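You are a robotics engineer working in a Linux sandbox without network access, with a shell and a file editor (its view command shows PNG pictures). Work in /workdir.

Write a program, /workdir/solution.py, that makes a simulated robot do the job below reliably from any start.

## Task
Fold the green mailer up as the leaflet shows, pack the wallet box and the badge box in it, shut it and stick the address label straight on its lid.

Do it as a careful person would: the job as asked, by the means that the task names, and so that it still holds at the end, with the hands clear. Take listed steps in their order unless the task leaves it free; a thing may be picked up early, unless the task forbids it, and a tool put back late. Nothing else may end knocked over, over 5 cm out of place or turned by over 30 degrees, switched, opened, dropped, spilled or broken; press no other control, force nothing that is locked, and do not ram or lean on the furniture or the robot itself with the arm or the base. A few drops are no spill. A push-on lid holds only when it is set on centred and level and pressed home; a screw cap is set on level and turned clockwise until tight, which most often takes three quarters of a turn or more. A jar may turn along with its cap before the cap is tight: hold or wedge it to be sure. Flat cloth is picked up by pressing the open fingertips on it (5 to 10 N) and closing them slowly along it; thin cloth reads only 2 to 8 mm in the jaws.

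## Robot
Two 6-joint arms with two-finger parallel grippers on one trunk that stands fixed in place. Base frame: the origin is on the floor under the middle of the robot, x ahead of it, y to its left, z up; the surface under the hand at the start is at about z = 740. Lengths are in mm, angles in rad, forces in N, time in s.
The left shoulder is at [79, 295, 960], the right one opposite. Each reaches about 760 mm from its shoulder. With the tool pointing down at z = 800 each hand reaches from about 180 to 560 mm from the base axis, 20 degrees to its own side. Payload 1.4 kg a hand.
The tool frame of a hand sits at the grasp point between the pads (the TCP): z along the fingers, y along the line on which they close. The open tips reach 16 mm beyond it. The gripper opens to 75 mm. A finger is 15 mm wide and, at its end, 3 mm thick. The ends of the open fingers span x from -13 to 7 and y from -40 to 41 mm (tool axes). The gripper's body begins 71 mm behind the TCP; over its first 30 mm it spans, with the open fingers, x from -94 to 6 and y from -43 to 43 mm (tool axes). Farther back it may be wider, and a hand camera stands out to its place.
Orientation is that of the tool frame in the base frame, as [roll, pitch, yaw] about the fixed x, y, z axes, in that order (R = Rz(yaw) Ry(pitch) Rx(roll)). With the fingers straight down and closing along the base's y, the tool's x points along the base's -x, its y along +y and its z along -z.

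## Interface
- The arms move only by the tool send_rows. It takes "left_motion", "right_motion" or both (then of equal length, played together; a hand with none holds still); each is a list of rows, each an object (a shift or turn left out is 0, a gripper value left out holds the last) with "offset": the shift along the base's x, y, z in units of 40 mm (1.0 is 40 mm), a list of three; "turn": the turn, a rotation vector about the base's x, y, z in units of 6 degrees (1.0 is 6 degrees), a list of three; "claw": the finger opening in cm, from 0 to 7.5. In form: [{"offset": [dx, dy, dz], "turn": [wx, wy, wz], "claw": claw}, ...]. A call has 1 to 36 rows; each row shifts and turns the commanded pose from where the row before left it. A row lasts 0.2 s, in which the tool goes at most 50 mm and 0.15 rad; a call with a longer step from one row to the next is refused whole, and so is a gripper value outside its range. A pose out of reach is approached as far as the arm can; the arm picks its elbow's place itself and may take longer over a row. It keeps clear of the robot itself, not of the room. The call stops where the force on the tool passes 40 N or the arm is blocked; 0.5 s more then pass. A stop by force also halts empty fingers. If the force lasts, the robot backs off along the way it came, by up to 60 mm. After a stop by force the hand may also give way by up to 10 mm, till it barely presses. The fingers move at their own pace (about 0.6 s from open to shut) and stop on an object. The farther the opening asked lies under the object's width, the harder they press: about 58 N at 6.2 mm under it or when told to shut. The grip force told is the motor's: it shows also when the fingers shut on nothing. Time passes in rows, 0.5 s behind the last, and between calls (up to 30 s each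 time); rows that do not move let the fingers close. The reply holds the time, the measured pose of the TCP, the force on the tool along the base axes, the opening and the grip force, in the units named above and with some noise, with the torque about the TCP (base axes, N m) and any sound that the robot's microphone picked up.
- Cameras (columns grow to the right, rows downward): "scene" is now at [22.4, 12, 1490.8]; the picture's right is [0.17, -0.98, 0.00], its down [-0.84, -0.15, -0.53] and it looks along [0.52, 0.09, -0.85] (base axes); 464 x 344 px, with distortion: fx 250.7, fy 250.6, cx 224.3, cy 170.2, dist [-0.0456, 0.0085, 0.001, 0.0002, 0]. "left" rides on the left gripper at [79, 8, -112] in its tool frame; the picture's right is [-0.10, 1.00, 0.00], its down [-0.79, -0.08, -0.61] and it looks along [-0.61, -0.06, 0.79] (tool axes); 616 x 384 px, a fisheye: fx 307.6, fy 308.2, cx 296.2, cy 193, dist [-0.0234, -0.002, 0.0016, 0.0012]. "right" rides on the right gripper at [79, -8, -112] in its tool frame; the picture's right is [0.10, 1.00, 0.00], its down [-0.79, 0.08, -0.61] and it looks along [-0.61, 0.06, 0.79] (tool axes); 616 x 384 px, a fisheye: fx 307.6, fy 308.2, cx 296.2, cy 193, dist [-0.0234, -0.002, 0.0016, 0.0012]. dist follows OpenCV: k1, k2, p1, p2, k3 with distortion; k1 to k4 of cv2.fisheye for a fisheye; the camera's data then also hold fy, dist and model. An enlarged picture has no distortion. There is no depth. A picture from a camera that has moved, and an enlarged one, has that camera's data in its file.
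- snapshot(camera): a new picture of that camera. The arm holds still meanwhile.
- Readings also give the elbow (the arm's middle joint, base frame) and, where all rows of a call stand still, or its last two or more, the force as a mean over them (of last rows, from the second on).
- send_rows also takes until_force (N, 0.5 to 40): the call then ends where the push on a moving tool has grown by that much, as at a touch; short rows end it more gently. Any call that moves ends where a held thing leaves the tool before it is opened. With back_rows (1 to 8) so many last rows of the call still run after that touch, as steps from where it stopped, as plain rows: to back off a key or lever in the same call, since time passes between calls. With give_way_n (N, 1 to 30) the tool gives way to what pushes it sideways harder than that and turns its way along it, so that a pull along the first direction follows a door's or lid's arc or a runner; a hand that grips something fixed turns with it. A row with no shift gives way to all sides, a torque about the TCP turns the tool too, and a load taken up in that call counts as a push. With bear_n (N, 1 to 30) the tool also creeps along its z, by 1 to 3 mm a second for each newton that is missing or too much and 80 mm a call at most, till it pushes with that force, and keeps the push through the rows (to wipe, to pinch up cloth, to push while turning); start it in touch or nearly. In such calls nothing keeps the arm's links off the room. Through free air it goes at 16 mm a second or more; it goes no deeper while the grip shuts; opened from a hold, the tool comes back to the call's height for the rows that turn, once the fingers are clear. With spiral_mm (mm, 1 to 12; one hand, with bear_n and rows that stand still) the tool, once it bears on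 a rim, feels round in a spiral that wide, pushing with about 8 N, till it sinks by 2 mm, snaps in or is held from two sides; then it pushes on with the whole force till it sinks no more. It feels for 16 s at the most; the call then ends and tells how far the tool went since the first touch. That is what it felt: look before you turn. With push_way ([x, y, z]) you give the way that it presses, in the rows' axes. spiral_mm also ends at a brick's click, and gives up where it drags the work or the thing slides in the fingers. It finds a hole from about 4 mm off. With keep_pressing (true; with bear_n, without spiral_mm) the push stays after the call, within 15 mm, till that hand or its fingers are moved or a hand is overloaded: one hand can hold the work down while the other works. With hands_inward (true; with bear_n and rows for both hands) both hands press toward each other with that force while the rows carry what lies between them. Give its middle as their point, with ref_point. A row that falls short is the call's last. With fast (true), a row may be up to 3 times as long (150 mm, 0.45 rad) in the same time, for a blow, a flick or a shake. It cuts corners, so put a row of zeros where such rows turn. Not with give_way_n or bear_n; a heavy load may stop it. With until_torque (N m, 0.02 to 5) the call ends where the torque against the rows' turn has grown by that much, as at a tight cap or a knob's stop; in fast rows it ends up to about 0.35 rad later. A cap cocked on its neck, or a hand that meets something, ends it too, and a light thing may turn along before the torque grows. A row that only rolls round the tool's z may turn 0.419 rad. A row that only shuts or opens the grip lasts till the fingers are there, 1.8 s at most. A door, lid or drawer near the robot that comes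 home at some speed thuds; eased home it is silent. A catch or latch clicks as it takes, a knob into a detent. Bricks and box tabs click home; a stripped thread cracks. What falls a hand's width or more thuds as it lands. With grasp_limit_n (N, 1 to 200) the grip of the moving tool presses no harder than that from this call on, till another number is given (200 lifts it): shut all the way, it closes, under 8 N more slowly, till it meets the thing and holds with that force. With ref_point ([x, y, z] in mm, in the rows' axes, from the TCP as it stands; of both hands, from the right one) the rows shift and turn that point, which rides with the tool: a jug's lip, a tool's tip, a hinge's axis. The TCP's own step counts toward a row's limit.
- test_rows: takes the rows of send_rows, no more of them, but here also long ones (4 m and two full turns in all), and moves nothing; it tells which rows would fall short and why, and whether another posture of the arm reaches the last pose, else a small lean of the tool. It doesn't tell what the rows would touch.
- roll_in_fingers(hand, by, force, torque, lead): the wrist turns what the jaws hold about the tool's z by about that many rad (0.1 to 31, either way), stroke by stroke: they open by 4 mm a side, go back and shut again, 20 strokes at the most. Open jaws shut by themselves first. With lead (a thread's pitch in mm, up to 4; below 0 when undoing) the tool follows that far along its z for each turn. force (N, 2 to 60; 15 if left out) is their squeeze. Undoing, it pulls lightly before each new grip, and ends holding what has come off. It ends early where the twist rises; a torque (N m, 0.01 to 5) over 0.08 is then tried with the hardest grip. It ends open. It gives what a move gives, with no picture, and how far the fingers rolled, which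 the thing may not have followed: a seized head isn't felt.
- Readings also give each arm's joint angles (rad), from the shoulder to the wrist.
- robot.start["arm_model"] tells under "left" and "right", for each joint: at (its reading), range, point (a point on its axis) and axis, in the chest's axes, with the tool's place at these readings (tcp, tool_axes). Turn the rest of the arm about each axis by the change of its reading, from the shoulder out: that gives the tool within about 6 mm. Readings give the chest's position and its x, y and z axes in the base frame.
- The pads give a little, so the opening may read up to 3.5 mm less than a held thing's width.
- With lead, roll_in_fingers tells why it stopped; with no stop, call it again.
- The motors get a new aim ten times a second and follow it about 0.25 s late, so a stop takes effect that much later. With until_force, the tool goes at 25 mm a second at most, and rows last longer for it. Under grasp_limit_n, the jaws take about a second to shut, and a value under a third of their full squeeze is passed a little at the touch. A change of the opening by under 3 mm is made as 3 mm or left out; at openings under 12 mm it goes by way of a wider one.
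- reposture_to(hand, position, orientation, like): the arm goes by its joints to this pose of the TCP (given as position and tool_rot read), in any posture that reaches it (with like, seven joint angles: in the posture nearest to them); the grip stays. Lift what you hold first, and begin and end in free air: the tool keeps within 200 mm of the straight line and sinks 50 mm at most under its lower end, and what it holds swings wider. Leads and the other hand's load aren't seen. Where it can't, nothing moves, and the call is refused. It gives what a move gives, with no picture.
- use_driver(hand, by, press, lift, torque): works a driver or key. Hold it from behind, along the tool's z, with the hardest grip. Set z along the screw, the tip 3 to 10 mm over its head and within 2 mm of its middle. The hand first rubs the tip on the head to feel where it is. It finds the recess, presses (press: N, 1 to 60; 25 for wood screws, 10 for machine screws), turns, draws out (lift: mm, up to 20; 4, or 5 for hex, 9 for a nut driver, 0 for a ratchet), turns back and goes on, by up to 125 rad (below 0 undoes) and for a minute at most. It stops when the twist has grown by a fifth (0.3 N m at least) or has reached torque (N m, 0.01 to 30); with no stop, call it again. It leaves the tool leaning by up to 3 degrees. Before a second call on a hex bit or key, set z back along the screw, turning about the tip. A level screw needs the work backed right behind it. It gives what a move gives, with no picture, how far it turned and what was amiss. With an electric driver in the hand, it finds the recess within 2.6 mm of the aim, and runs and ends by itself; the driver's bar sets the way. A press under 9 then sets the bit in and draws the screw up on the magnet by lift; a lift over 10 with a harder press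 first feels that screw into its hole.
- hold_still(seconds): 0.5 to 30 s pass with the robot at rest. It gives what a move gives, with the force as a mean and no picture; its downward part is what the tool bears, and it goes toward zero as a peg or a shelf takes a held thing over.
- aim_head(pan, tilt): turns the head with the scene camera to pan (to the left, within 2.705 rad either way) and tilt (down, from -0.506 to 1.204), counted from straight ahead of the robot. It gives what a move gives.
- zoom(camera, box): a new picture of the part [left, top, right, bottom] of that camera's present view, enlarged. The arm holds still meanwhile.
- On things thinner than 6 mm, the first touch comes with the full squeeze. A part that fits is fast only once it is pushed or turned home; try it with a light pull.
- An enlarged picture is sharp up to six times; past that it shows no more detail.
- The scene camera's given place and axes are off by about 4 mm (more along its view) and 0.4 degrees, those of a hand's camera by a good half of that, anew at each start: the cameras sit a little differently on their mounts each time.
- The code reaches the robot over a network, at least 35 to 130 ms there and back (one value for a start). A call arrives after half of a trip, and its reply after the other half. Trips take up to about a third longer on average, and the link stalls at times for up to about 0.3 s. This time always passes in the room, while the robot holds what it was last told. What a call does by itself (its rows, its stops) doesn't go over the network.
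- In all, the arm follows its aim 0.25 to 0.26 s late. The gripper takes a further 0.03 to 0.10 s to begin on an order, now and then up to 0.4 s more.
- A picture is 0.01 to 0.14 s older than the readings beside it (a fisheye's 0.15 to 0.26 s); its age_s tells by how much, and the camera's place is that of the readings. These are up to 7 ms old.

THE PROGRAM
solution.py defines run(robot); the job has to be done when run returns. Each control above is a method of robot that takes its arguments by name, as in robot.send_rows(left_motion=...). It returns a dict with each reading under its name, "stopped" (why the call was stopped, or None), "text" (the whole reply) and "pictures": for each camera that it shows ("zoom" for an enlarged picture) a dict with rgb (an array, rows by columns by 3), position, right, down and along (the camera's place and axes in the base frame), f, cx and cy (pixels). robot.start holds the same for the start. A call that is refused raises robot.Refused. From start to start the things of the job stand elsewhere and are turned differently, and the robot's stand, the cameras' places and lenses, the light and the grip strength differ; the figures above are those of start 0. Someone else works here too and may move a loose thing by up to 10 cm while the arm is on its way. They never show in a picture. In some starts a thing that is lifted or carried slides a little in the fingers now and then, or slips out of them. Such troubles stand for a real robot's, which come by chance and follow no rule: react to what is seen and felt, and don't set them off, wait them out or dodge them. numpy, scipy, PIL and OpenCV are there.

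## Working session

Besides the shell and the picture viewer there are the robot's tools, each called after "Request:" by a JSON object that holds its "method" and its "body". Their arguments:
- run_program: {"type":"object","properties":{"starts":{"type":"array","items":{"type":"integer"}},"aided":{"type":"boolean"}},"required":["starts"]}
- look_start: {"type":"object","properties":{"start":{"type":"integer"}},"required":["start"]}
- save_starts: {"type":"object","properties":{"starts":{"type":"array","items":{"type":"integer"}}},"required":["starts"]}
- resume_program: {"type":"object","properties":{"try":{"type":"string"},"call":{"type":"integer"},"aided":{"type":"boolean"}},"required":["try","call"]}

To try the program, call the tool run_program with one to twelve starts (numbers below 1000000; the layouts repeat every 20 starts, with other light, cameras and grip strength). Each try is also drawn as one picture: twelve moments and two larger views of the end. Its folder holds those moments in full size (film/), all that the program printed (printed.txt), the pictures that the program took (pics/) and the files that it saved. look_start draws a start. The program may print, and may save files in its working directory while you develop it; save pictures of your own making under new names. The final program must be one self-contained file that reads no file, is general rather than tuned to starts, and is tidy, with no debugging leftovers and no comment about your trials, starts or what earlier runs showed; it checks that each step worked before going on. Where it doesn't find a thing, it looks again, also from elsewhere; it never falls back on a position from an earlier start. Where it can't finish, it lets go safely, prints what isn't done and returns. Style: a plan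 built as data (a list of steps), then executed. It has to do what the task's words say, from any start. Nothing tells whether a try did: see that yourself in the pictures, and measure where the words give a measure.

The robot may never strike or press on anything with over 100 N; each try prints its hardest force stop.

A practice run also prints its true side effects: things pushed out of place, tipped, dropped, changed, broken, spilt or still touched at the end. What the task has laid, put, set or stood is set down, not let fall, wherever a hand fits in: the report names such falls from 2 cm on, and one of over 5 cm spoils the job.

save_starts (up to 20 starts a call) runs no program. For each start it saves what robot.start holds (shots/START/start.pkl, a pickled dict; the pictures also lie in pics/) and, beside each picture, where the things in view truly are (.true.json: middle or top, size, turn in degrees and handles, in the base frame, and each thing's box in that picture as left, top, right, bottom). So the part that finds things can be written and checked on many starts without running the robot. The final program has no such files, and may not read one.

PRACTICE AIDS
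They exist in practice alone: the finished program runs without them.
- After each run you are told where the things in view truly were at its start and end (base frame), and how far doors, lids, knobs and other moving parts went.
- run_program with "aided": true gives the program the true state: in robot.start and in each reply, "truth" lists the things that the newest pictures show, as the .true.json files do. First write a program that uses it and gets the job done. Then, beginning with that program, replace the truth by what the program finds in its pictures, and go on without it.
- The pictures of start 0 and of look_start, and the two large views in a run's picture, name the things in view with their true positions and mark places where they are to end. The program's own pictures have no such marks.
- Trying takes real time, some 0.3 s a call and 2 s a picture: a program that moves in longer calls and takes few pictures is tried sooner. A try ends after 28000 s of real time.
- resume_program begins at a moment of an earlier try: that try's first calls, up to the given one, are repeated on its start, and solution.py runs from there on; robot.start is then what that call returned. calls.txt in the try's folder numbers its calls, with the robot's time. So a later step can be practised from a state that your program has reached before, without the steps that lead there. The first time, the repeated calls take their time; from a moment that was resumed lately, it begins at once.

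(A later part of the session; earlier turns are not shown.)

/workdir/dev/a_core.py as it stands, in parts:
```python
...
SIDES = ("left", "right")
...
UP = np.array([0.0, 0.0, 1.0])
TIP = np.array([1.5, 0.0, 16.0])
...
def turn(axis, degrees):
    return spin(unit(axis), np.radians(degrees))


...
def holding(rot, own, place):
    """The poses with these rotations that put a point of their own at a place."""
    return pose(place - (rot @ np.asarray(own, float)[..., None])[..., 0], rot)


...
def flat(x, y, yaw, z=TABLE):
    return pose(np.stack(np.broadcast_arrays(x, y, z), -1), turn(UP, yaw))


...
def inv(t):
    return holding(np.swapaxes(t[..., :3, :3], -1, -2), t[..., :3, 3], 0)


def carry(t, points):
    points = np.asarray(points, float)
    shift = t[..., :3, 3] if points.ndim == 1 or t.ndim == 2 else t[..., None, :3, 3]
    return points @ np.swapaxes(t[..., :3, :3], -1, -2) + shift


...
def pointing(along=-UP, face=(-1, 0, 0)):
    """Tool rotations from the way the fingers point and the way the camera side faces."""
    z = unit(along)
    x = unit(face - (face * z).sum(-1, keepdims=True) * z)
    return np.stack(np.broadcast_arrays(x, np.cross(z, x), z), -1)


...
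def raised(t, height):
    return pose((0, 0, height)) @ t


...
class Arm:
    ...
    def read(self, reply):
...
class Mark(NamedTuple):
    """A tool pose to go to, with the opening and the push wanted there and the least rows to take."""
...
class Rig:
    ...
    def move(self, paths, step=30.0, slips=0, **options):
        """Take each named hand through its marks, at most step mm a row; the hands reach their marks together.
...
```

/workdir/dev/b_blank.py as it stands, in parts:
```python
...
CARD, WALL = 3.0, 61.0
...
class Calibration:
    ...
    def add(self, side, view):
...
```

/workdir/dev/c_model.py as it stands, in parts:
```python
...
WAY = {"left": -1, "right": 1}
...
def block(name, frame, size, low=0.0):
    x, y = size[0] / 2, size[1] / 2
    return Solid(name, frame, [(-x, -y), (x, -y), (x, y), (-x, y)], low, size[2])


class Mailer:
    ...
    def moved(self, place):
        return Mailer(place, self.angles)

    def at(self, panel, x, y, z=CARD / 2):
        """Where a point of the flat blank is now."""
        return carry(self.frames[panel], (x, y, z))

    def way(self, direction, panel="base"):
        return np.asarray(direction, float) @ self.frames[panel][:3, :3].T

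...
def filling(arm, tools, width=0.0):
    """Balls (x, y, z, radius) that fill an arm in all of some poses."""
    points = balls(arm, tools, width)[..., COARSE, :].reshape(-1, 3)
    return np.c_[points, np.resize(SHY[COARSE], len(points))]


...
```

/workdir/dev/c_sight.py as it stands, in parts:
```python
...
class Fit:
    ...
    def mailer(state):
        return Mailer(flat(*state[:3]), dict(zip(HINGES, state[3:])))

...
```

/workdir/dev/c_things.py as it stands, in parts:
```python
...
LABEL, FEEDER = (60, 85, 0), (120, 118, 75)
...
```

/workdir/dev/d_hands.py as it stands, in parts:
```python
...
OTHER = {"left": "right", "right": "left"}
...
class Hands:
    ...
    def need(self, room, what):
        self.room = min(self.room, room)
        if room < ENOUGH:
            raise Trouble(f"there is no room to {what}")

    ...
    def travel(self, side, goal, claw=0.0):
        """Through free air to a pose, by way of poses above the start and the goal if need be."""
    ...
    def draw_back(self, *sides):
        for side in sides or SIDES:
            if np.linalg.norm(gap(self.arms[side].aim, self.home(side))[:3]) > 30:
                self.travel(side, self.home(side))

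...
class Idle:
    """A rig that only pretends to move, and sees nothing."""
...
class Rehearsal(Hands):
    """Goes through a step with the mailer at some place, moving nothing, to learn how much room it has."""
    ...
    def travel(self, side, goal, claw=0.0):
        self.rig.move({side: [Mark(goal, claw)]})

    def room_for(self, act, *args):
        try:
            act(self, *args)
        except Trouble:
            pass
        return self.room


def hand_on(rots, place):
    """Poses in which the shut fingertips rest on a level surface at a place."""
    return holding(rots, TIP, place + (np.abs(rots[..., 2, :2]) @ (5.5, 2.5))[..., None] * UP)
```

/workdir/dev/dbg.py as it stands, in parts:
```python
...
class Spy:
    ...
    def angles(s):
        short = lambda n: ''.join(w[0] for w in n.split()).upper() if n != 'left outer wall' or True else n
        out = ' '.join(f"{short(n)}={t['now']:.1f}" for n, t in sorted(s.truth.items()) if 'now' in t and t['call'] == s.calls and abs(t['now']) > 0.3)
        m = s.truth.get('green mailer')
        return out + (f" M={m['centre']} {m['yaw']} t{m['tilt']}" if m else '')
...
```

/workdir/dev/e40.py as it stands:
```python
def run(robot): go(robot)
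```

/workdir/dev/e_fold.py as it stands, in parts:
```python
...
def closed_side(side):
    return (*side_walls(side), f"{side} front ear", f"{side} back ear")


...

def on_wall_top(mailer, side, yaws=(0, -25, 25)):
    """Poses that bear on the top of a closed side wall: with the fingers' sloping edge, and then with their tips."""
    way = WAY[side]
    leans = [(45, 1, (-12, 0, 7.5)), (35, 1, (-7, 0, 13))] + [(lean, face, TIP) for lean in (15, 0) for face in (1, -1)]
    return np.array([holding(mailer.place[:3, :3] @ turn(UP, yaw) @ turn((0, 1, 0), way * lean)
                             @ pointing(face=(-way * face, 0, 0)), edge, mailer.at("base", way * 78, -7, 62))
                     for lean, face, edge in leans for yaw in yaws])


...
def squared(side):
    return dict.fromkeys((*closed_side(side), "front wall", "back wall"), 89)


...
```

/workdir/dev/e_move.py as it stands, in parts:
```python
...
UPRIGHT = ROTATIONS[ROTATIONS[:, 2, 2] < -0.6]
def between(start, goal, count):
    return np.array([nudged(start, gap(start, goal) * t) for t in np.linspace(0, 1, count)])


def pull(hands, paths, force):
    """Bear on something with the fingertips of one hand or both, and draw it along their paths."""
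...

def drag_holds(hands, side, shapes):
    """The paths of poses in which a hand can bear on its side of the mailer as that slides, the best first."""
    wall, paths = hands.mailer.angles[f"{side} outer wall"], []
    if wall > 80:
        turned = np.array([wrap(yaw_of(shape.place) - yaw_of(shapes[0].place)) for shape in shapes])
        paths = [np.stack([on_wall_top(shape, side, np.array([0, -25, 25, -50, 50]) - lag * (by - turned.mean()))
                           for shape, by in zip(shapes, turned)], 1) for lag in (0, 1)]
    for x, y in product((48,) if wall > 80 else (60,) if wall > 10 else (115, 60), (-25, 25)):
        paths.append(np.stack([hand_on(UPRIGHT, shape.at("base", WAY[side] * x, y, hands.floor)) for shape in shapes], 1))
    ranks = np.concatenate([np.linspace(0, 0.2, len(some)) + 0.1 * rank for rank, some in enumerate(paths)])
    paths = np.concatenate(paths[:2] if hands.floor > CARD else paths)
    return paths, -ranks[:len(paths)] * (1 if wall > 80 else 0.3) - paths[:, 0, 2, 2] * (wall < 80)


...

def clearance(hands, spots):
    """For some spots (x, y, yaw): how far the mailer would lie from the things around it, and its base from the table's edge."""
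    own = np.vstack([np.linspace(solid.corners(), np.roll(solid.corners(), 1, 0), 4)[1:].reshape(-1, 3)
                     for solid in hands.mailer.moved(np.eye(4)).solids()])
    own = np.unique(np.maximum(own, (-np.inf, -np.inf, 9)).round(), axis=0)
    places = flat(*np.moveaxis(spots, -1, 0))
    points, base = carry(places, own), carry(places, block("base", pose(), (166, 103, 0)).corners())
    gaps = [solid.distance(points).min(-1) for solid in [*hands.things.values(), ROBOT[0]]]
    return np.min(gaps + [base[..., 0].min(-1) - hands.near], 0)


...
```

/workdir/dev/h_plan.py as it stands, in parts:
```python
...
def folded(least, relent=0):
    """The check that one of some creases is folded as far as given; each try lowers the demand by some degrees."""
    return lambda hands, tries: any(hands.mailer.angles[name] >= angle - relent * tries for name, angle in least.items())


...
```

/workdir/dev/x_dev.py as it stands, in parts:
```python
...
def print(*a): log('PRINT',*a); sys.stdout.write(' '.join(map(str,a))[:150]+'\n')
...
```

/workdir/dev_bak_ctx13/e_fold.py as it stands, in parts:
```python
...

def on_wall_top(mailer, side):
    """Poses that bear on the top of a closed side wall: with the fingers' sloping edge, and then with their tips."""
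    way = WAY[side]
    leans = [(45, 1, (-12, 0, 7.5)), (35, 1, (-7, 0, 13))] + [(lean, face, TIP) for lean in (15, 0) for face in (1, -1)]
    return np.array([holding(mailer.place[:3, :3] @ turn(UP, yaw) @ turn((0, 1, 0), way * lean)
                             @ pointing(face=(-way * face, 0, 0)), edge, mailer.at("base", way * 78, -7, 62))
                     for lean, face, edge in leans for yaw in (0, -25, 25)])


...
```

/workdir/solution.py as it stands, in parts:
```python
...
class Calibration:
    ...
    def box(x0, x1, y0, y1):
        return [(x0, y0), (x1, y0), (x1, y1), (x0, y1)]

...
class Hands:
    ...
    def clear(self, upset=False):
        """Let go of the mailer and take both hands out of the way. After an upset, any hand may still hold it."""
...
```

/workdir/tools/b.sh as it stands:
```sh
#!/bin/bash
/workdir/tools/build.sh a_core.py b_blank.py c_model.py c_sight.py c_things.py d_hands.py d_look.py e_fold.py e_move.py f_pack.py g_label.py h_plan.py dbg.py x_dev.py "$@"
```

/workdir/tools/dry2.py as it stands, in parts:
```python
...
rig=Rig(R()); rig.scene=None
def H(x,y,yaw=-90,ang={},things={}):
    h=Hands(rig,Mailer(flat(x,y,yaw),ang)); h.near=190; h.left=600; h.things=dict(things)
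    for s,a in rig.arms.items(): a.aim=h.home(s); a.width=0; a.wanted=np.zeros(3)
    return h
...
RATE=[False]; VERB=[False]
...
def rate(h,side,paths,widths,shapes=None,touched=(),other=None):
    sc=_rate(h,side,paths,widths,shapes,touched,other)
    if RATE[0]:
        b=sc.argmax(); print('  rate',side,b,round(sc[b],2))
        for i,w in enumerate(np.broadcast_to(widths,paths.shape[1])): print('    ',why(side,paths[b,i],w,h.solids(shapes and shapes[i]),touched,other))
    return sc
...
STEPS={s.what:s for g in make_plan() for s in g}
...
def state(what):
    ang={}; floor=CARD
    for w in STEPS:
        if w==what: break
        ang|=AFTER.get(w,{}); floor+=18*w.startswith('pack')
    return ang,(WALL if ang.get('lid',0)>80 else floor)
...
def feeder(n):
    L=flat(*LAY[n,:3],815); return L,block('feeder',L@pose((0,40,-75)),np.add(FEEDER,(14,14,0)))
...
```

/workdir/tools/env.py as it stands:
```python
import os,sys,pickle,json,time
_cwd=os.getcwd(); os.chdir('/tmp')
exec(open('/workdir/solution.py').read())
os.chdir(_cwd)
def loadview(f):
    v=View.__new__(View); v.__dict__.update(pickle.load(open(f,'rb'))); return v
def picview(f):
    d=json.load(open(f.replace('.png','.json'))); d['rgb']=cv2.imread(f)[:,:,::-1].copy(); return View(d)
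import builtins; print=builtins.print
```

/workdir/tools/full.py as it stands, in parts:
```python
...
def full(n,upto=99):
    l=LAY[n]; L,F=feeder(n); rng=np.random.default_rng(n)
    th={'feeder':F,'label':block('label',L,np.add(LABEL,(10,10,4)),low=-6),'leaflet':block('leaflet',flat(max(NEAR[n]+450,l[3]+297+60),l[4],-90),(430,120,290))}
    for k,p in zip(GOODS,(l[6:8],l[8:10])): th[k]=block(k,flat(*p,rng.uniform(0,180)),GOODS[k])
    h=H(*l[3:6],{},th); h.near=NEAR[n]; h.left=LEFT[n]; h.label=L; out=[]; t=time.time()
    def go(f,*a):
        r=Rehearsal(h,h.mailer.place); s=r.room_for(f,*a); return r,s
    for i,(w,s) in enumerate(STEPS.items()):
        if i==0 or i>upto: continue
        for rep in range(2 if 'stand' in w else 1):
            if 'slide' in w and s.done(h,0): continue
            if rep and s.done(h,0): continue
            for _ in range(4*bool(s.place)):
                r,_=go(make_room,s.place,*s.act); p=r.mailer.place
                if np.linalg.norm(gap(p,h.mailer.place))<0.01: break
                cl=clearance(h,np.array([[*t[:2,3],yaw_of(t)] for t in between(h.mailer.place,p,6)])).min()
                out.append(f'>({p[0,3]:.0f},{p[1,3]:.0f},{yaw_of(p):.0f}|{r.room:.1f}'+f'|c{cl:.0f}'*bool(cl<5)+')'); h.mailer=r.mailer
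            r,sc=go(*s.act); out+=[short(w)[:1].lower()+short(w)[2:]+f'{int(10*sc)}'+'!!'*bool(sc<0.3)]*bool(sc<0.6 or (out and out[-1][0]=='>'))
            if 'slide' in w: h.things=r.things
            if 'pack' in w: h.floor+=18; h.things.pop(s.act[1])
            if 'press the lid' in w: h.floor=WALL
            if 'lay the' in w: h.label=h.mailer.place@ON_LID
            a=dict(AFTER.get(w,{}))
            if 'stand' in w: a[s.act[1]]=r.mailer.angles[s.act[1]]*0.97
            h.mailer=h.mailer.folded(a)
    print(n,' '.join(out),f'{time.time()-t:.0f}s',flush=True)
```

```bash
cd /workdir && cat > /tmp/a.py <<'EOF'
n=5; L,F=feeder(n); th={'feeder':F,'label':block('label',L,np.add(LABEL,(10,10,4)),low=-6)}
ang,fl=state('fold the right wing'); h=H(335,30,-105,ang,th); h.floor=fl
RATE[0]=True; VERB[0]=True
print(Rehearsal(h,h.mailer.place).room_for(drag,flat(365,30,-80)))
RATE[0]=False; VERB[0]=False
STEPS['fold the flap L']=STEPS['fold the flap']._replace(act=(fold_tab,'left','flap'))
def ch(what,act=None,**k):
    print(what,act and act[1:])
    ang,fl=state(what)
    for y in (-30,15,60,105):
        row=[]
        for yaw in (-105,-90,-75):
            for x in (335,370,405,440):
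                h=H(x,y,yaw,ang,k.get('things',{})); h.floor=fl
                row.append(f'{max(-9,min(9,int(10*Rehearsal(h,h.mailer.place).room_for(*(act or STEPS[what].act))))):2d}')
            row.append('|')
        print(f' y{y:4d} ',' '.join(row))
t=time.time()
ch('fold the flap',things=th); ch('fold the flap',(fold_tab,'left','flap'),things=th); ch('fold the left wing',things=th); ch('fold the right wing',things=th); print(time.time()-t)
EOF
python3 tools/dry2.py "$(cat /tmp/a.py)"
```

```text
  rate left 35 1.33
     lean35 az178 J6:1.49 left wing#-6:1.80
     lean35 az178 J6:1.51 left wing#-6:1.67
     lean35 az177 J6:1.49 left wing#-6:1.51
     lean35 az178 left wing#-6:1.33 J6:1.44
   need slide the mailer 0.99
  rate right 22 -0.26
     lean0 az-0 flap#2:-0.26 J6:-0.14
     lean0 az-0 flap#2:-0.26 right wing#5:0.03
     lean0 az-0 flap#2:-0.26 right wing#5:0.03
     lean0 az-0 flap#2:-0.26 right wing#5:0.03
   need slide the mailer -0.26
-0.2644720872243245
fold the flap None
 y -30   9  9  7 -9 |  5  5  5  7 |  5  5  5 -2 |
 y  15   9  9  4 -9 |  9  9  9  9 |  5  5  5 -3 |
 y  60   9  7  4 -9 |  9  9  9  6 |  4  5  2 -9 |
 y 105   7  5  1 -9 |  9  9  6 -5 |  9  6 -2 -9 |
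fold the flap ('left', 'flap')
 y -30   4  4  1 -6 |  9  9  9  8 |  9  9  3 -7 |
 y  15   4  4  4 -2 |  4  6  8  9 |  9  9  6 -9 |
 y  60   4  4  4  3 |  4  4  4  4 |  8  9  9 -9 |
 y 105   4  4  4  4 |  4  4  6  6 |  8  9  9 -9 |
fold the left wing None
 y -30   9  9  8  6 |  9  9  9  7 |  0  0  0  0 |
 y  15   9  9  9  9 |  9  9  8  8 |  0  1  2  3 |
 y  60   9  9  9  9 |  9  9  9  9 |  9  9  9  9 |
 y 105   9  9  9  3 |  9  9  9  9 |  9  9  9  9 |
fold the right wing None
 y -30   2  3  5  6 |  6  7  8  9 |  9  8  8  8 |
 y  15  -3 -3 -1  0 |  9  9  9  5 |  9  9  6  7 |
 y  60   0  0  0  2 |  4  7  8  7 |  9  9  3  2 |
 y 105   0  0  0  3 |  0  1  4  5 |  7  6  4  4 |
29.668651342391968
```

```bash
cd /workdir && python - <<'EOF'
def sub(path, old, new, n=1):
    s=open(path).read(); assert s.count(old)==1, (path, old[:60], s.count(old)); open(path,'w').write(s.replace(old,new))
M='dev/e_move.py'
s=open(M).read()
i=s.index('def drag_holds('); j=s.index('def clearance(')
s=s[:i]+'''def tow(hands, shapes):
    """Slide the mailer by a latched wall, if a hand can pinch one all the way. Tells whether it did."""
    closed = [side for side in SIDES if f"{side} outer wall" in hands.latched]
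    walls = [((WAY[side] * 78, y, 40), 90, closed_side(side)) for side in closed for y in (-5, -22)]
    walls += [((x, -50, 40), 0, ("front wall",)) for x in (-35, 35) if len(closed) == 2]
    rots = np.concatenate([turn((0, 1, 0), np.arange(-50, 51, 10)) @ pointing(face=(face, 0, 0)) for face in (1, -1)])
    options = []
    for side, (spot, yaw, touched) in product(SIDES, walls):
        paths = np.array([shape.place for shape in shapes]) @ holding(turn(UP, yaw) @ rots, TIP, spot)[:, None]
        paths = np.concatenate([raised(paths[:, :1], 40), paths, raised(paths[:, -1:], 40)], 1)
        scores = hands.rate(side, paths, 36, shapes[:1] + shapes + shapes[-1:], touched)
        merits = np.minimum(scores, 1) - 0.3 * rots[:, 2, 2] - 0.01 * len(options)
        options.append((merits.max(), scores[merits.argmax()], side, paths[merits.argmax()]))
    _, score, side, (above, grasp, *path, off) = max(options, key=lambda option: option[0])
    if score < 0.4:
        return False
    hands.draw_back(OTHER[side])
    hands.travel(side, above, 36)
    hands.rig.move({side: [grasp, Mark(grasp, 0, rows=7), *path, Mark(path[-1], rows=2), Mark(path[-1], 36, rows=4), off]},
                   step=11, slips=1, grasp_limit_n=12)
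    return True


def drag_holds(hands, side, shapes):
    """The paths of poses in which a hand can bear on its side of the mailer as that slides, and their merits."""
    wall = hands.mailer.angles[f"{side} outer wall"]
    if wall > 80 and hands.floor < WALL:
        paths = np.stack([on_wall_top(shape, side) for shape in shapes], 1)
        return paths, -np.linspace(0, 0.2, len(paths))
    paths = np.concatenate([np.stack([hand_on(UPRIGHT, shape.at("base", WAY[side] * x, y, hands.floor)) for shape in shapes], 1)
                            for x in ((60,) if wall > 10 else (115, 60)) for y in (-25, 25)])
    return paths, -np.linspace(0, 0.2, len(paths)) - paths[:, 0, 2, 2]


def drag(hands, goal):
    """Slide the mailer to a pose: by a wall, or else with a hand on each side of it."""
    shapes, paths = [hands.mailer.moved(place) for place in between(hands.mailer.place, goal, 4)], {}
    if not (hands.latched and hands.floor < WALL and tow(hands, shapes)):
        for side in SIDES:
            options, merits = drag_holds(hands, side, shapes)
            touched = closed_side(side) if hands.mailer.angles[f"{side} outer wall"] > 80 else ()
            other = filling(hands.arms["left"], paths["left"]) if paths else None
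            scores = hands.rate(side, options, 0, shapes, touched, other)
            best = (np.minimum(scores, 1) + merits).argmax()
            hands.need(scores[best], "slide the mailer")
            paths[side] = options[best]
        pull(hands, paths, 8)
    hands.mailer = shapes[-1]


'''+s[j:]
open(M,'w').write(s)
E='dev/e_fold.py'
sub(E,'def on_wall_top(mailer, side, yaws=(0, -25, 25)):','def on_wall_top(mailer, side):')
sub(E,'for lean, face, edge in leans for yaw in yaws])','for lean, face, edge in leans for yaw in (0, -25, 25)])')
sub('tools/full.py',"            h.mailer=h.mailer.folded(a)\n","            h.mailer=h.mailer.folded(a)\n            if 'close the' in w: h.latched|=set(a)\n")
sub('tools/dry2.py',"h.near=190;","h.latched={n for s in SIDES if ang.get(s+' outer wall',0)>80 for n in squared(s)}; h.near=190;")
EOF
tools/b.sh e40.py
cat > /tmp/a.py <<'EOF'
_m=Idle.move
def mv(r,paths,*a,**k):
    for s,p in paths.items():
        t=p[0].tool if isinstance(p[0],Mark) else p[0]
        if len(p)>5: print('   ',s,carry(inv(h.mailer.place),carry(t,TIP)).round(),'lean',round(np.degrees(np.arccos(-t[2,2]))),len(p))
    _m(r,paths)
Idle.move=mv
n=5; L,F=feeder(n); th={'feeder':F,'label':block('label',L,np.add(LABEL,(10,10,4)),low=-6)}
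for what,a,b in (('fold the right wing',(335,30,-105),(365,30,-80)),('close the right side',(410,10,-90),(410,170,-60)),('pack the wallet box',(410,170,-60),(385,10,-90)),('fold the flap',(425,-70,-100),(385,10,-90)),('lay the label on the lid',(335,30,-105),(440,50,-75))):
    ang,fl=state(what); h=H(*a,ang,th); h.floor=fl; t=time.time()
    print(what,Rehearsal(h,h.mailer.place).room_for(drag,flat(*b)),round(time.time()-t,1))
EOF
python3 tools/dry2.py "$(cat /tmp/a.py)"
```

```text
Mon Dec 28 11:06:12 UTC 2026
    left [-35. -50.  40.] lean 0 8
fold the right wing 1.5 0.1
    left [-78.  -5.  40.] lean 30 8
close the right side 1.5 0.1
    left [-35. -50.  40.] lean 0 8
pack the wallet box 1.5 0.1
    left [-35. -50.  40.] lean 0 8
fold the flap 1.5 0.2
lay the label on the lid 0.8951486702496823 0.2
```

```bash
cd /workdir
tail -3 solution.py
```

```text
def away(h):
    h.rig.robot.aim_head(pan=2.5,tilt=-0.4)
def run(robot): go(robot)
```

Request:
{"method": "run_program", "body": {"starts": [205,206,210,211,212,213,214,215,216,217,202,218], "aided": true}}

```text
start 205: the program ran to its end; ended at 1902 s after 467 calls; force stops 0; side effects: none; picture: runs/100_start205/film.png
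truly, at the start (base frame, mm): green mailer middle [334.0, 62.0, 741.0], turned -57.0 degrees; wallet box middle [323.0, 293.0, 749.0], turned 141.0 degrees; green mailer inside top [338.0, 64.0, 743.0], turned -57.0 degrees; badge box middle [627.0, 306.0, 748.0], turned -71.0 degrees; address label middle [329.0, -351.0, 815.0], turned -79.0 degrees; green mailer left back ear middle [346.0, 191.0, 741.0], turned to 0.0 degrees (shut 90.0, open 0.0); green mailer left outer wall middle [274.0, 158.0, 741.0], turned to -0.0 degrees (shut 90.0, open 0.0); green mailer left wall top middle [256.0, 185.0, 741.0], turned to -0.0 degrees (shut 90.0, open 0.0); green mailer left lid wing middle [420.0, 227.0, 741.0], turned to 0.0 degrees (shut 90.0, open 0.0); green mailer left inner wall middle [239.0, 212.0, 741.0], turned to -0.0 degrees (shut 90.0, open 0.0); green mailer back wall middle [403.0, 106.0, 741.0], turned to -0.0 degrees (shut 90.0, open 0.0); green mailer right front ear middle [322.0, -67.0, 741.0], turned to -0.0 degrees (shut 90.0, open 0.0); green mailer front wall middle [266.0, 19.0, 741.0], turned to 0.0 degrees (shut 90.0, open 0.0); green mailer lid middle [470.0, 149.0, 741.0], turned to -0.0 degrees (shut 90.0, open 0.0); green mailer left front ear middle [212.0, 106.0, 741.0], turned to -0.0 degrees (shut 90.0, open 0.0); green mailer right outer wall middle [395.0, -33.0, 741.0], turned to -0.0 degrees (shut 90.0, open 0.0)
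truly, at the end (base frame, mm): green mailer middle [407.0, 12.0, 741.0], turned -89.0 degrees; wallet box middle [322.0, 394.0, 749.0], turned 141.0 degrees; green mailer inside top [411.0, 12.0, 743.0], turned -89.0 degrees; badge box middle [504.0, 395.0, 748.0], turned -70.0 degrees; address label middle [329.0, -351.0, 815.0], turned -79.0 degrees; label feeder middle [369.0, -343.0, 777.0], turned -79.0 degrees; green mailer left lid wing middle [458.0, 106.0, 851.0], turned to -4.8 degrees (shut 90.0, open 0.0); hanger bar middle [425.0, -746.0, 746.0], turned 180.0 degrees; green mailer right wall top middle [409.0, -107.0, 791.0], turned to 45.3 degrees (shut 90.0, open 0.0); green mailer left wall top middle [406.0, 92.0, 800.0], turned to 94.1 degrees (shut 90.0, open 0.0); green mailer left outer wall middle [406.0, 95.0, 771.0], turned to 89.5 degrees (shut 90.0, open 0.0); green mailer right lid wing middle [459.0, -81.0, 851.0], turned to 0.0 degrees (shut 90.0, open 0.0); green mailer right inner wall middle [408.0, -79.0, 799.0], turned to 73.2 degrees (shut 90.0, open 0.0); green mailer left inner wall middle [406.0, 88.0, 771.0], turned to 85.2 degrees (shut 90.0, open 0.0); green mailer right outer wall middle [408.0, -90.0, 765.0], turned to 51.9 degrees (shut 90.0, open 0.0)
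truly, parts that move: green mailer left back ear turns from 90 (shut) to 0 (open) degrees: 0 at the start, -7 to 134.2 on the way, 89.4 at the end; green mailer left outer wall turns from 90 (shut) to 0 (open) degrees: -0 at the start, -0.1 to 94.1 on the way, 89.5 at the end; green mailer left wall top turns from 90 (shut) to 0 (open) degrees: -0 at the start, -0.3 to 95.1 on the way, 94.1 at the end; green mailer left lid wing turns from 90 (shut) to 0 (open) degrees: 0 at the start, -30 to 53.9 on the way, -4.8 at the end; green mailer left inner wall turns from 90 (shut) to 0 (open) degrees: -0 at the start, -0.3 to 103.6 on the way, 85.2 at the end; green mailer back wall turns from 90 (shut) to 0 (open) degrees: -0 at the start, -0 to 91.3 on the way, 90.6 at the end; green mailer right front ear turns from 90 (shut) to 0 (open) degrees: -0 at the start, -5.9 to 144.9 on the way, 86.8 at the end; green mailer front wall turns from 90 (shut) to 0 (open) degrees: 0 at the start, 0 to 139 on the way, 90.6 at the end
Trying to slide the badge box aside: the badge box isn't where it was.
STOPPED 4 tries to close the right side have failed

start 206: the program ran to its end; ended at 2041 s after 657 calls; force stops 0; side effects: none; picture: runs/100_start206/film.png
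truly, at the start (base frame, mm): green mailer middle [367.0, -3.0, 741.0], turned -54.0 degrees; wallet box middle [578.0, 182.0, 751.0], turned -16.0 degrees; green mailer inside top [370.0, -1.0, 743.0], turned -54.0 degrees; badge box middle [296.0, 269.0, 748.0], turned -9.0 degrees; address label middle [499.0, -291.0, 815.0], turned -106.0 degrees; green mailer right front ear middle [363.0, -133.0, 741.0], turned to -0.0 degrees (shut 90.0, open 0.0); green mailer front wall middle [302.0, -50.0, 741.0], turned to 0.0 degrees (shut 90.0, open 0.0); green mailer right outer wall middle [434.0, -94.0, 741.0], turned to -0.0 degrees (shut 90.0, open 0.0); green mailer right wall top middle [453.0, -121.0, 742.0], turned to -0.0 degrees (shut 90.0, open 0.0); green mailer left inner wall middle [263.0, 141.0, 742.0], turned to -0.0 degrees (shut 90.0, open 0.0); green mailer right inner wall middle [472.0, -147.0, 741.0], turned to -0.0 degrees (shut 90.0, open 0.0); green mailer left wall top middle [282.0, 115.0, 742.0], turned to -0.0 degrees (shut 90.0, open 0.0); green mailer left outer wall middle [301.0, 88.0, 741.0], turned to 0.0 degrees (shut 90.0, open 0.0); green mailer left back ear middle [371.0, 127.0, 741.0], turned to 0.0 degrees (shut 90.0, open 0.0); green mailer left front ear middle [243.0, 33.0, 741.0], turned to -0.0 degrees (shut 90.0, open 0.0); green mailer right back ear middle [492.0, -39.0, 742.0], turned to -0.0 degrees (shut 90.0, open 0.0)
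truly, at the end (base frame, mm): green mailer middle [398.0, 6.0, 741.0], turned -101.0 degrees; address label middle [499.0, -291.0, 815.0], turned -106.0 degrees; label feeder middle [538.0, -302.0, 777.0], turned -106.0 degrees; green mailer left lid wing middle [411.0, 78.0, 815.0], turned to 88.0 degrees (shut 90.0, open 0.0); green mailer left wall top middle [413.0, 85.0, 800.0], turned to 93.3 degrees (shut 90.0, open 0.0); green mailer right wall top middle [383.0, -72.0, 800.0], turned to 94.0 degrees (shut 90.0, open 0.0); green mailer right lid wing middle [384.0, -65.0, 815.0], turned to 88.7 degrees (shut 90.0, open 0.0); green mailer left outer wall middle [414.0, 88.0, 771.0], turned to 89.5 degrees (shut 90.0, open 0.0); green mailer right outer wall middle [382.0, -76.0, 771.0], turned to 89.5 degrees (shut 90.0, open 0.0); hanger bar middle [425.0, -796.0, 746.0], turned 180.0 degrees; green mailer left inner wall middle [413.0, 81.0, 771.0], turned to 86.0 degrees (shut 90.0, open 0.0)
truly, parts that move: green mailer right front ear turns from 90 (shut) to 0 (open) degrees: -0 at the start, -29.9 to 150.2 on the way, 89.5 at the end; green mailer front wall turns from 90 (shut) to 0 (open) degrees: 0 at the start, 0 to 140.1 on the way, 90.6 at the end; green mailer right outer wall turns from 90 (shut) to 0 (open) degrees: -0 at the start, -0.3 to 90.4 on the way, 89.5 at the end; green mailer right wall top turns from 90 (shut) to 0 (open) degrees: -0 at the start, -2.1 to 95.2 on the way, 94 at the end; green mailer left inner wall turns from 90 (shut) to 0 (open) degrees: -0 at the start, -0.9 to 107.2 on the way, 86 at the end; green mailer right inner wall turns from 90 (shut) to 0 (open) degrees: -0 at the start, -0 to 100.5 on the way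, 85.2 at the end; green mailer left wall top turns from 90 (shut) to 0 (open) degrees: -0 at the start, -0.4 to 97.8 on the way, 93.3 at the end; green mailer left outer wall turns from 90 (shut) to 0 (open) degrees: 0 at the start, -1.5 to 93.4 on the way, 89.5 at the end
Trying to crease the right inner wall: the fingertip doesn't find the edge of the card.
Trying to lower the lid: a move was stopped in row 6 (right hand): the arm was blocked; the commanded pose is now the measured one.
Trying to lower the lid: a move was stopped in row 6 (right hand): the arm was blocked; the commanded pose is now the measured one.
Trying to lower the lid: a move was stopped in row 1 (right hand): the arm was blocked; the commanded pose is now the measured one.
STOPPED 4 tries to lower the lid have failed

start 210: the program ran to its end; ended at 1820 s after 453 calls; force stops 0; side effects: none; picture: runs/100_start210/film.png
truly, at the start (base frame, mm): green mailer middle [395.0, 98.0, 741.0], turned -80.0 degrees; wallet box middle [462.0, 361.0, 749.0], turned -114.0 degrees; green mailer inside top [399.0, 99.0, 743.0], turned -80.0 degrees; badge box middle [577.0, 192.0, 751.0], turned 124.0 degrees; address label middle [536.0, -343.0, 815.0], turned -79.0 degrees; green mailer right front ear middle [334.0, -16.0, 742.0], turned to -0.0 degrees (shut 90.0, open 0.0); green mailer right inner wall middle [425.0, -77.0, 742.0], turned to -0.0 degrees (shut 90.0, open 0.0); green mailer right wall top middle [420.0, -45.0, 742.0], turned to -0.0 degrees (shut 90.0, open 0.0); green mailer right outer wall middle [414.0, -13.0, 742.0], turned to -0.0 degrees (shut 90.0, open 0.0); green mailer front wall middle [315.0, 84.0, 742.0], turned to -0.0 degrees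 (shut 90.0, open 0.0); green mailer left front ear middle [299.0, 186.0, 741.0], turned to -0.0 degrees (shut 90.0, open 0.0); green mailer right back ear middle [491.0, 11.0, 741.0], turned to 0.0 degrees (shut 90.0, open 0.0); green mailer left outer wall middle [375.0, 210.0, 741.0], turned to 0.0 degrees (shut 90.0, open 0.0); green mailer left wall top middle [370.0, 242.0, 741.0], turned to -0.0 degrees (shut 90.0, open 0.0); green mailer left inner wall middle [364.0, 274.0, 741.0], turned to -0.0 degrees (shut 90.0, open 0.0); green mailer left back ear middle [455.0, 213.0, 741.0], turned to 0.0 degrees (shut 90.0, open 0.0)
truly, at the end (base frame, mm): green mailer middle [410.0, 4.0, 741.0], turned -89.0 degrees; wallet box middle [464.0, 394.0, 749.0], turned -114.0 degrees; green mailer inside top [414.0, 4.0, 743.0], turned -89.0 degrees; badge box middle [318.0, 398.0, 748.0], turned 145.0 degrees; address label middle [536.0, -343.0, 815.0], turned -79.0 degrees; label feeder middle [575.0, -335.0, 777.0], turned -79.0 degrees; green mailer right inner wall middle [412.0, -174.0, 742.0], turned to 0.1 degrees (shut 90.0, open 0.0); green mailer left wall top middle [409.0, 122.0, 793.0], turned to 38.0 degrees (shut 90.0, open 0.0); green mailer right wall top middle [412.0, -142.0, 742.0], turned to 0.1 degrees (shut 90.0, open 0.0); green mailer left inner wall middle [409.0, 94.0, 802.0], turned to 76.5 degrees (shut 90.0, open 0.0); hanger bar middle [475.0, -746.0, 746.0], turned 180.0 degrees; green mailer left outer wall middle [409.0, 105.0, 765.0], turned to 53.5 degrees (shut 90.0, open 0.0); green mailer left front ear middle [377.0, 87.0, 771.0], turned to 82.7 degrees (shut 90.0, open 0.0); green mailer right front ear middle [379.0,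 -80.0, 771.0], turned to 79.0 degrees (shut 90.0, open 0.0); green mailer left lid wing middle [484.0, 98.0, 848.0], turned to -6.6 degrees (shut 90.0, open 0.0); green mailer right outer wall middle [411.0, -109.0, 742.0], turned to 0.1 degrees (shut 90.0, open 0.0)
truly, parts that move: green mailer right front ear turns from 90 (shut) to 0 (open) degrees: -0 at the start, -26.8 to 133.7 on the way, 79 at the end; green mailer right inner wall turns from 90 (shut) to 0 (open) degrees: -0 at the start, -0 to 1.7 on the way, 0.1 at the end; green mailer right wall top turns from 90 (shut) to 0 (open) degrees: -0 at the start, -0.5 to 1.2 on the way, 0.1 at the end; green mailer right outer wall turns from 90 (shut) to 0 (open) degrees: -0 at the start, -2.3 to 1.8 on the way, 0.1 at the end; green mailer front wall turns from 90 (shut) to 0 (open) degrees: -0 at the start, -0 to 142.5 on the way, 84.8 at the end; green mailer left front ear turns from 90 (shut) to 0 (open) degrees: -0 at the start, -30.5 to 131.7 on the way, 82.7 at the end; green mailer right back ear turns from 90 (shut) to 0 (open) degrees: 0 at the start, -2.6 to 133.7 on the way, 63.5 at the end; green mailer left outer wall turns from 90 (shut) to 0 (open) degrees: 0 at the start, -3.2 to 93.7 on the way, 53.5 at the end
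STOPPED 4 tries to close the left side have failed

start 211: the program ran to its end; ended at 2405 s after 720 calls; force stops 0; side effects: none; picture: runs/100_start211/film.png
truly, at the start (base frame, mm): green mailer middle [314.0, 54.0, 741.0], turned -83.0 degrees; wallet box middle [419.0, 272.0, 749.0], turned 104.0 degrees; green mailer inside top [318.0, 55.0, 743.0], turned -83.0 degrees; badge box middle [516.0, 305.0, 748.0], turned -37.0 degrees; address label middle [551.0, -385.0, 815.0], turned -122.0 degrees; green mailer right wall top middle [332.0, -91.0, 741.0], turned to -0.0 degrees (shut 90.0, open 0.0); green mailer right outer wall middle [328.0, -58.0, 741.0], turned to -0.0 degrees (shut 90.0, open 0.0); green mailer right inner wall middle [336.0, -122.0, 741.0], turned to -0.0 degrees (shut 90.0, open 0.0); green mailer left back ear middle [381.0, 166.0, 741.0], turned to 0.0 degrees (shut 90.0, open 0.0); green mailer right front ear middle [248.0, -57.0, 741.0], turned to -0.0 degrees (shut 90.0, open 0.0); green mailer left inner wall middle [292.0, 231.0, 741.0], turned to -0.0 degrees (shut 90.0, open 0.0); green mailer left wall top middle [296.0, 199.0, 741.0], turned to -0.0 degrees (shut 90.0, open 0.0); green mailer left outer wall middle [300.0, 166.0, 741.0], turned to -0.0 degrees (shut 90.0, open 0.0); green mailer right back ear middle [406.0, -38.0, 741.0], turned to 0.0 degrees (shut 90.0, open 0.0); green mailer left lid wing middle [462.0, 167.0, 741.0], turned to 0.0 degrees (shut 90.0, open 0.0); green mailer front wall middle [234.0, 44.0, 741.0], turned to 0.0 degrees (shut 90.0, open 0.0)
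truly, at the end (base frame, mm): green mailer middle [376.0, -17.0, 741.0], turned -93.0 degrees; wallet box middle [386.0, -20.0, 752.0], turned 92.0 degrees; badge box middle [392.0, -23.0, 769.0], turned -87.0 degrees; address label middle [384.0, -25.0, 816.0], turned -93.0 degrees; label feeder middle [575.0, -375.0, 777.0], turned -144.0 degrees; green mailer right wall top middle [372.0, -97.0, 800.0], turned to 94.7 degrees (shut 90.0, open 0.0); green mailer right lid wing middle [368.0, -89.0, 795.0], turned to 88.5 degrees (shut 90.0, open 0.0); green mailer right outer wall middle [372.0, -100.0, 771.0], turned to 89.6 degrees (shut 90.0, open 0.0); green mailer right inner wall middle [372.0, -93.0, 771.0], turned to 84.6 degrees (shut 90.0, open 0.0); green mailer left wall top middle [380.0, 64.0, 800.0], turned to 93.4 degrees (shut 90.0, open 0.0)
truly, parts that move: green mailer right wall top turns from 90 (shut) to 0 (open) degrees: -0 at the start, -0.7 to 98 on the way, 94.7 at the end; green mailer right outer wall turns from 90 (shut) to 0 (open) degrees: -0 at the start, -2.6 to 90.4 on the way, 89.6 at the end; green mailer right inner wall turns from 90 (shut) to 0 (open) degrees: -0 at the start, -0.8 to 98.4 on the way, 84.6 at the end; green mailer left back ear turns from 90 (shut) to 0 (open) degrees: 0 at the start, -4.6 to 130.4 on the way, 89.5 at the end; green mailer right front ear turns from 90 (shut) to 0 (open) degrees: -0 at the start, -20.2 to 141 on the way, 89.4 at the end; green mailer left inner wall turns from 90 (shut) to 0 (open) degrees: -0 at the start, -0.3 to 107 on the way, 85.8 at the end; green mailer left wall top turns from 90 (shut) to 0 (open) degrees: -0 at the start, -0.5 to 95.2 on the way, 93.4 at the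 end; green mailer left outer wall turns from 90 (shut) to 0 (open) degrees: -0 at the start, -0.7 to 94.3 on the way, 89.5 at the end
Trying to smooth the label down: there is no room to smooth the label.
Trying to smooth the label down: there is no room to smooth the label.
Trying to smooth the label down: there is no room to smooth the label.
Trying to smooth the label down: there is no room to smooth the label.
STOPPED 4 tries to smooth the label down have failed

start 212: the program ran to its end; ended at 1740 s after 408 calls; force stops 0; side effects: none; picture: runs/100_start212/film.png
truly, at the start (base frame, mm): green mailer middle [448.0, 3.0, 741.0], turned -117.0 degrees; wallet box middle [444.0, 290.0, 749.0], turned -51.0 degrees; green mailer inside top [451.0, 1.0, 743.0], turned -117.0 degrees; badge box middle [615.0, 301.0, 748.0], turned -106.0 degrees; address label middle [628.0, -310.0, 815.0], turned -73.0 degrees; green mailer left front ear middle [422.0, 130.0, 741.0], turned to -0.0 degrees (shut 90.0, open 0.0); green mailer front wall middle [376.0, 39.0, 741.0], turned to 0.0 degrees (shut 90.0, open 0.0); green mailer left outer wall middle [498.0, 104.0, 741.0], turned to -0.0 degrees (shut 90.0, open 0.0); green mailer left wall top middle [513.0, 133.0, 741.0], turned to -0.0 degrees (shut 90.0, open 0.0); green mailer left inner wall middle [527.0, 162.0, 741.0], turned to -0.0 degrees (shut 90.0, open 0.0); green mailer right front ear middle [331.0, -53.0, 741.0], turned to -0.0 degrees (shut 90.0, open 0.0); green mailer left back ear middle [565.0, 59.0, 741.0], turned to 0.0 degrees (shut 90.0, open 0.0); green mailer back wall middle [521.0, -33.0, 741.0], turned to -0.0 degrees (shut 90.0, open 0.0); green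 mailer right outer wall middle [397.0, -98.0, 741.0], turned to -0.0 degrees (shut 90.0, open 0.0); green mailer right wall top middle [383.0, -128.0, 741.0], turned to -0.0 degrees (shut 90.0, open 0.0); green mailer left lid wing middle [633.0, 15.0, 741.0], turned to 0.0 degrees (shut 90.0, open 0.0)
truly, at the end (base frame, mm): green mailer middle [442.0, -30.0, 741.0], turned -88.0 degrees; wallet box middle [449.0, 395.0, 749.0], turned -51.0 degrees; green mailer inside top [446.0, -30.0, 743.0], turned -88.0 degrees; badge box middle [523.0, 450.0, 748.0], turned -106.0 degrees; address label middle [628.0, -310.0, 815.0], turned -73.0 degrees; green mailer right inner wall middle [450.0, -208.0, 742.0], turned to 0.4 degrees (shut 90.0, open 0.0); green mailer right wall top middle [448.0, -176.0, 742.0], turned to 0.1 degrees (shut 90.0, open 0.0); green mailer right front ear middle [411.0, -117.0, 773.0], turned to 76.9 degrees (shut 90.0, open 0.0); green mailer right outer wall middle [447.0, -143.0, 742.0], turned to 0.1 degrees (shut 90.0, open 0.0); green mailer right lid wing middle [517.0, -121.0, 849.0], turned to 0.0 degrees (shut 90.0, open 0.0); green mailer left wall top middle [438.0, 88.0, 793.0], turned to 28.4 degrees (shut 90.0, open 0.0); green mailer right back ear middle [482.0, -117.0, 773.0], turned to 67.6 degrees (shut 90.0, open 0.0)
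truly, parts that move: green mailer left front ear turns from 90 (shut) to 0 (open) degrees: -0 at the start, -26.5 to 127.8 on the way, 89.2 at the end; green mailer front wall turns from 90 (shut) to 0 (open) degrees: 0 at the start, 0 to 133.2 on the way, 79.2 at the end; green mailer left outer wall turns from 90 (shut) to 0 (open) degrees: -0 at the start, -2.1 to 96.1 on the way, 83.7 at the end; green mailer left wall top turns from 90 (shut) to 0 (open) degrees: -0 at the start, -8.8 to 64.9 on the way, 28.4 at the end; green mailer left inner wall turns from 90 (shut) to 0 (open) degrees: -0 at the start, -0.8 to 124 on the way, 75.5 at the end; green mailer right front ear turns from 90 (shut) to 0 (open) degrees: -0 at the start, -14.3 to 130.3 on the way, 76.9 at the end; green mailer left back ear turns from 90 (shut) to 0 (open) degrees: 0 at the start, -4.3 to 132.6 on the way, 88 at the end; green mailer back wall turns from 90 (shut) to 0 (open) degrees: -0 at the start, -0.1 to 92.3 on the way, 79.9 at the end
STOPPED 4 tries to close the left side have failed

start 213: the program ran to its end; ended at 2210 s after 643 calls; force stops 0; side effects: none; picture: runs/100_start213/film.png
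truly, at the start (base frame, mm): green mailer middle [303.0, -37.0, 741.0], turned -111.0 degrees; wallet box middle [372.0, 220.0, 749.0], turned -3.0 degrees; green mailer inside top [306.0, -38.0, 743.0], turned -111.0 degrees; badge box middle [234.0, 401.0, 748.0], turned -9.0 degrees; address label middle [316.0, -344.0, 815.0], turned -80.0 degrees; green mailer right outer wall middle [262.0, -142.0, 741.0], turned to -0.0 degrees (shut 90.0, open 0.0); green mailer right back ear middle [340.0, -161.0, 741.0], turned to 0.0 degrees (shut 90.0, open 0.0); green mailer right wall top middle [250.0, -173.0, 741.0], turned to -0.0 degrees (shut 90.0, open 0.0); green mailer back wall middle [378.0, -66.0, 741.0], turned to -0.0 degrees (shut 90.0, open 0.0); green mailer right inner wall middle [238.0, -203.0, 741.0], turned to -0.0 degrees (shut 90.0, open 0.0); green mailer right front ear middle [191.0, -104.0, 741.0], turned to -0.0 degrees (shut 90.0, open 0.0); green mailer right lid wing middle [419.0, -182.0, 741.0], turned to 0.0 degrees (shut 90.0, open 0.0); green mailer front wall middle [227.0, -8.0, 741.0], turned to 0.0 degrees (shut 90.0, open 0.0); green mailer left front ear middle [265.0, 87.0, 741.0], turned to -0.0 degrees (shut 90.0, open 0.0); green mailer left inner wall middle [367.0, 129.0, 741.0], turned to -0.0 degrees (shut 90.0, open 0.0); green mailer lid middle [452.0, -95.0, 741.0], turned to -0.0 degrees (shut 90.0, open 0.0)
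truly, at the end (base frame, mm): address label middle [354.0, -61.0, 801.0], turned -82.0 degrees; label feeder middle [355.0, -333.0, 777.0], turned -81.0 degrees; green mailer right wall top middle [361.0, -124.0, 800.0], turned to 94.1 degrees (shut 90.0, open 0.0); hanger bar middle [325.0, -746.0, 746.0], turned 180.0 degrees; green mailer right outer wall middle [361.0, -128.0, 771.0], turned to 89.6 degrees (shut 90.0, open 0.0); green mailer right inner wall middle [360.0, -121.0, 771.0], turned to 85.2 degrees (shut 90.0, open 0.0); green mailer right lid wing middle [360.0, -115.0, 777.0], turned to 93.2 degrees (shut 90.0, open 0.0)
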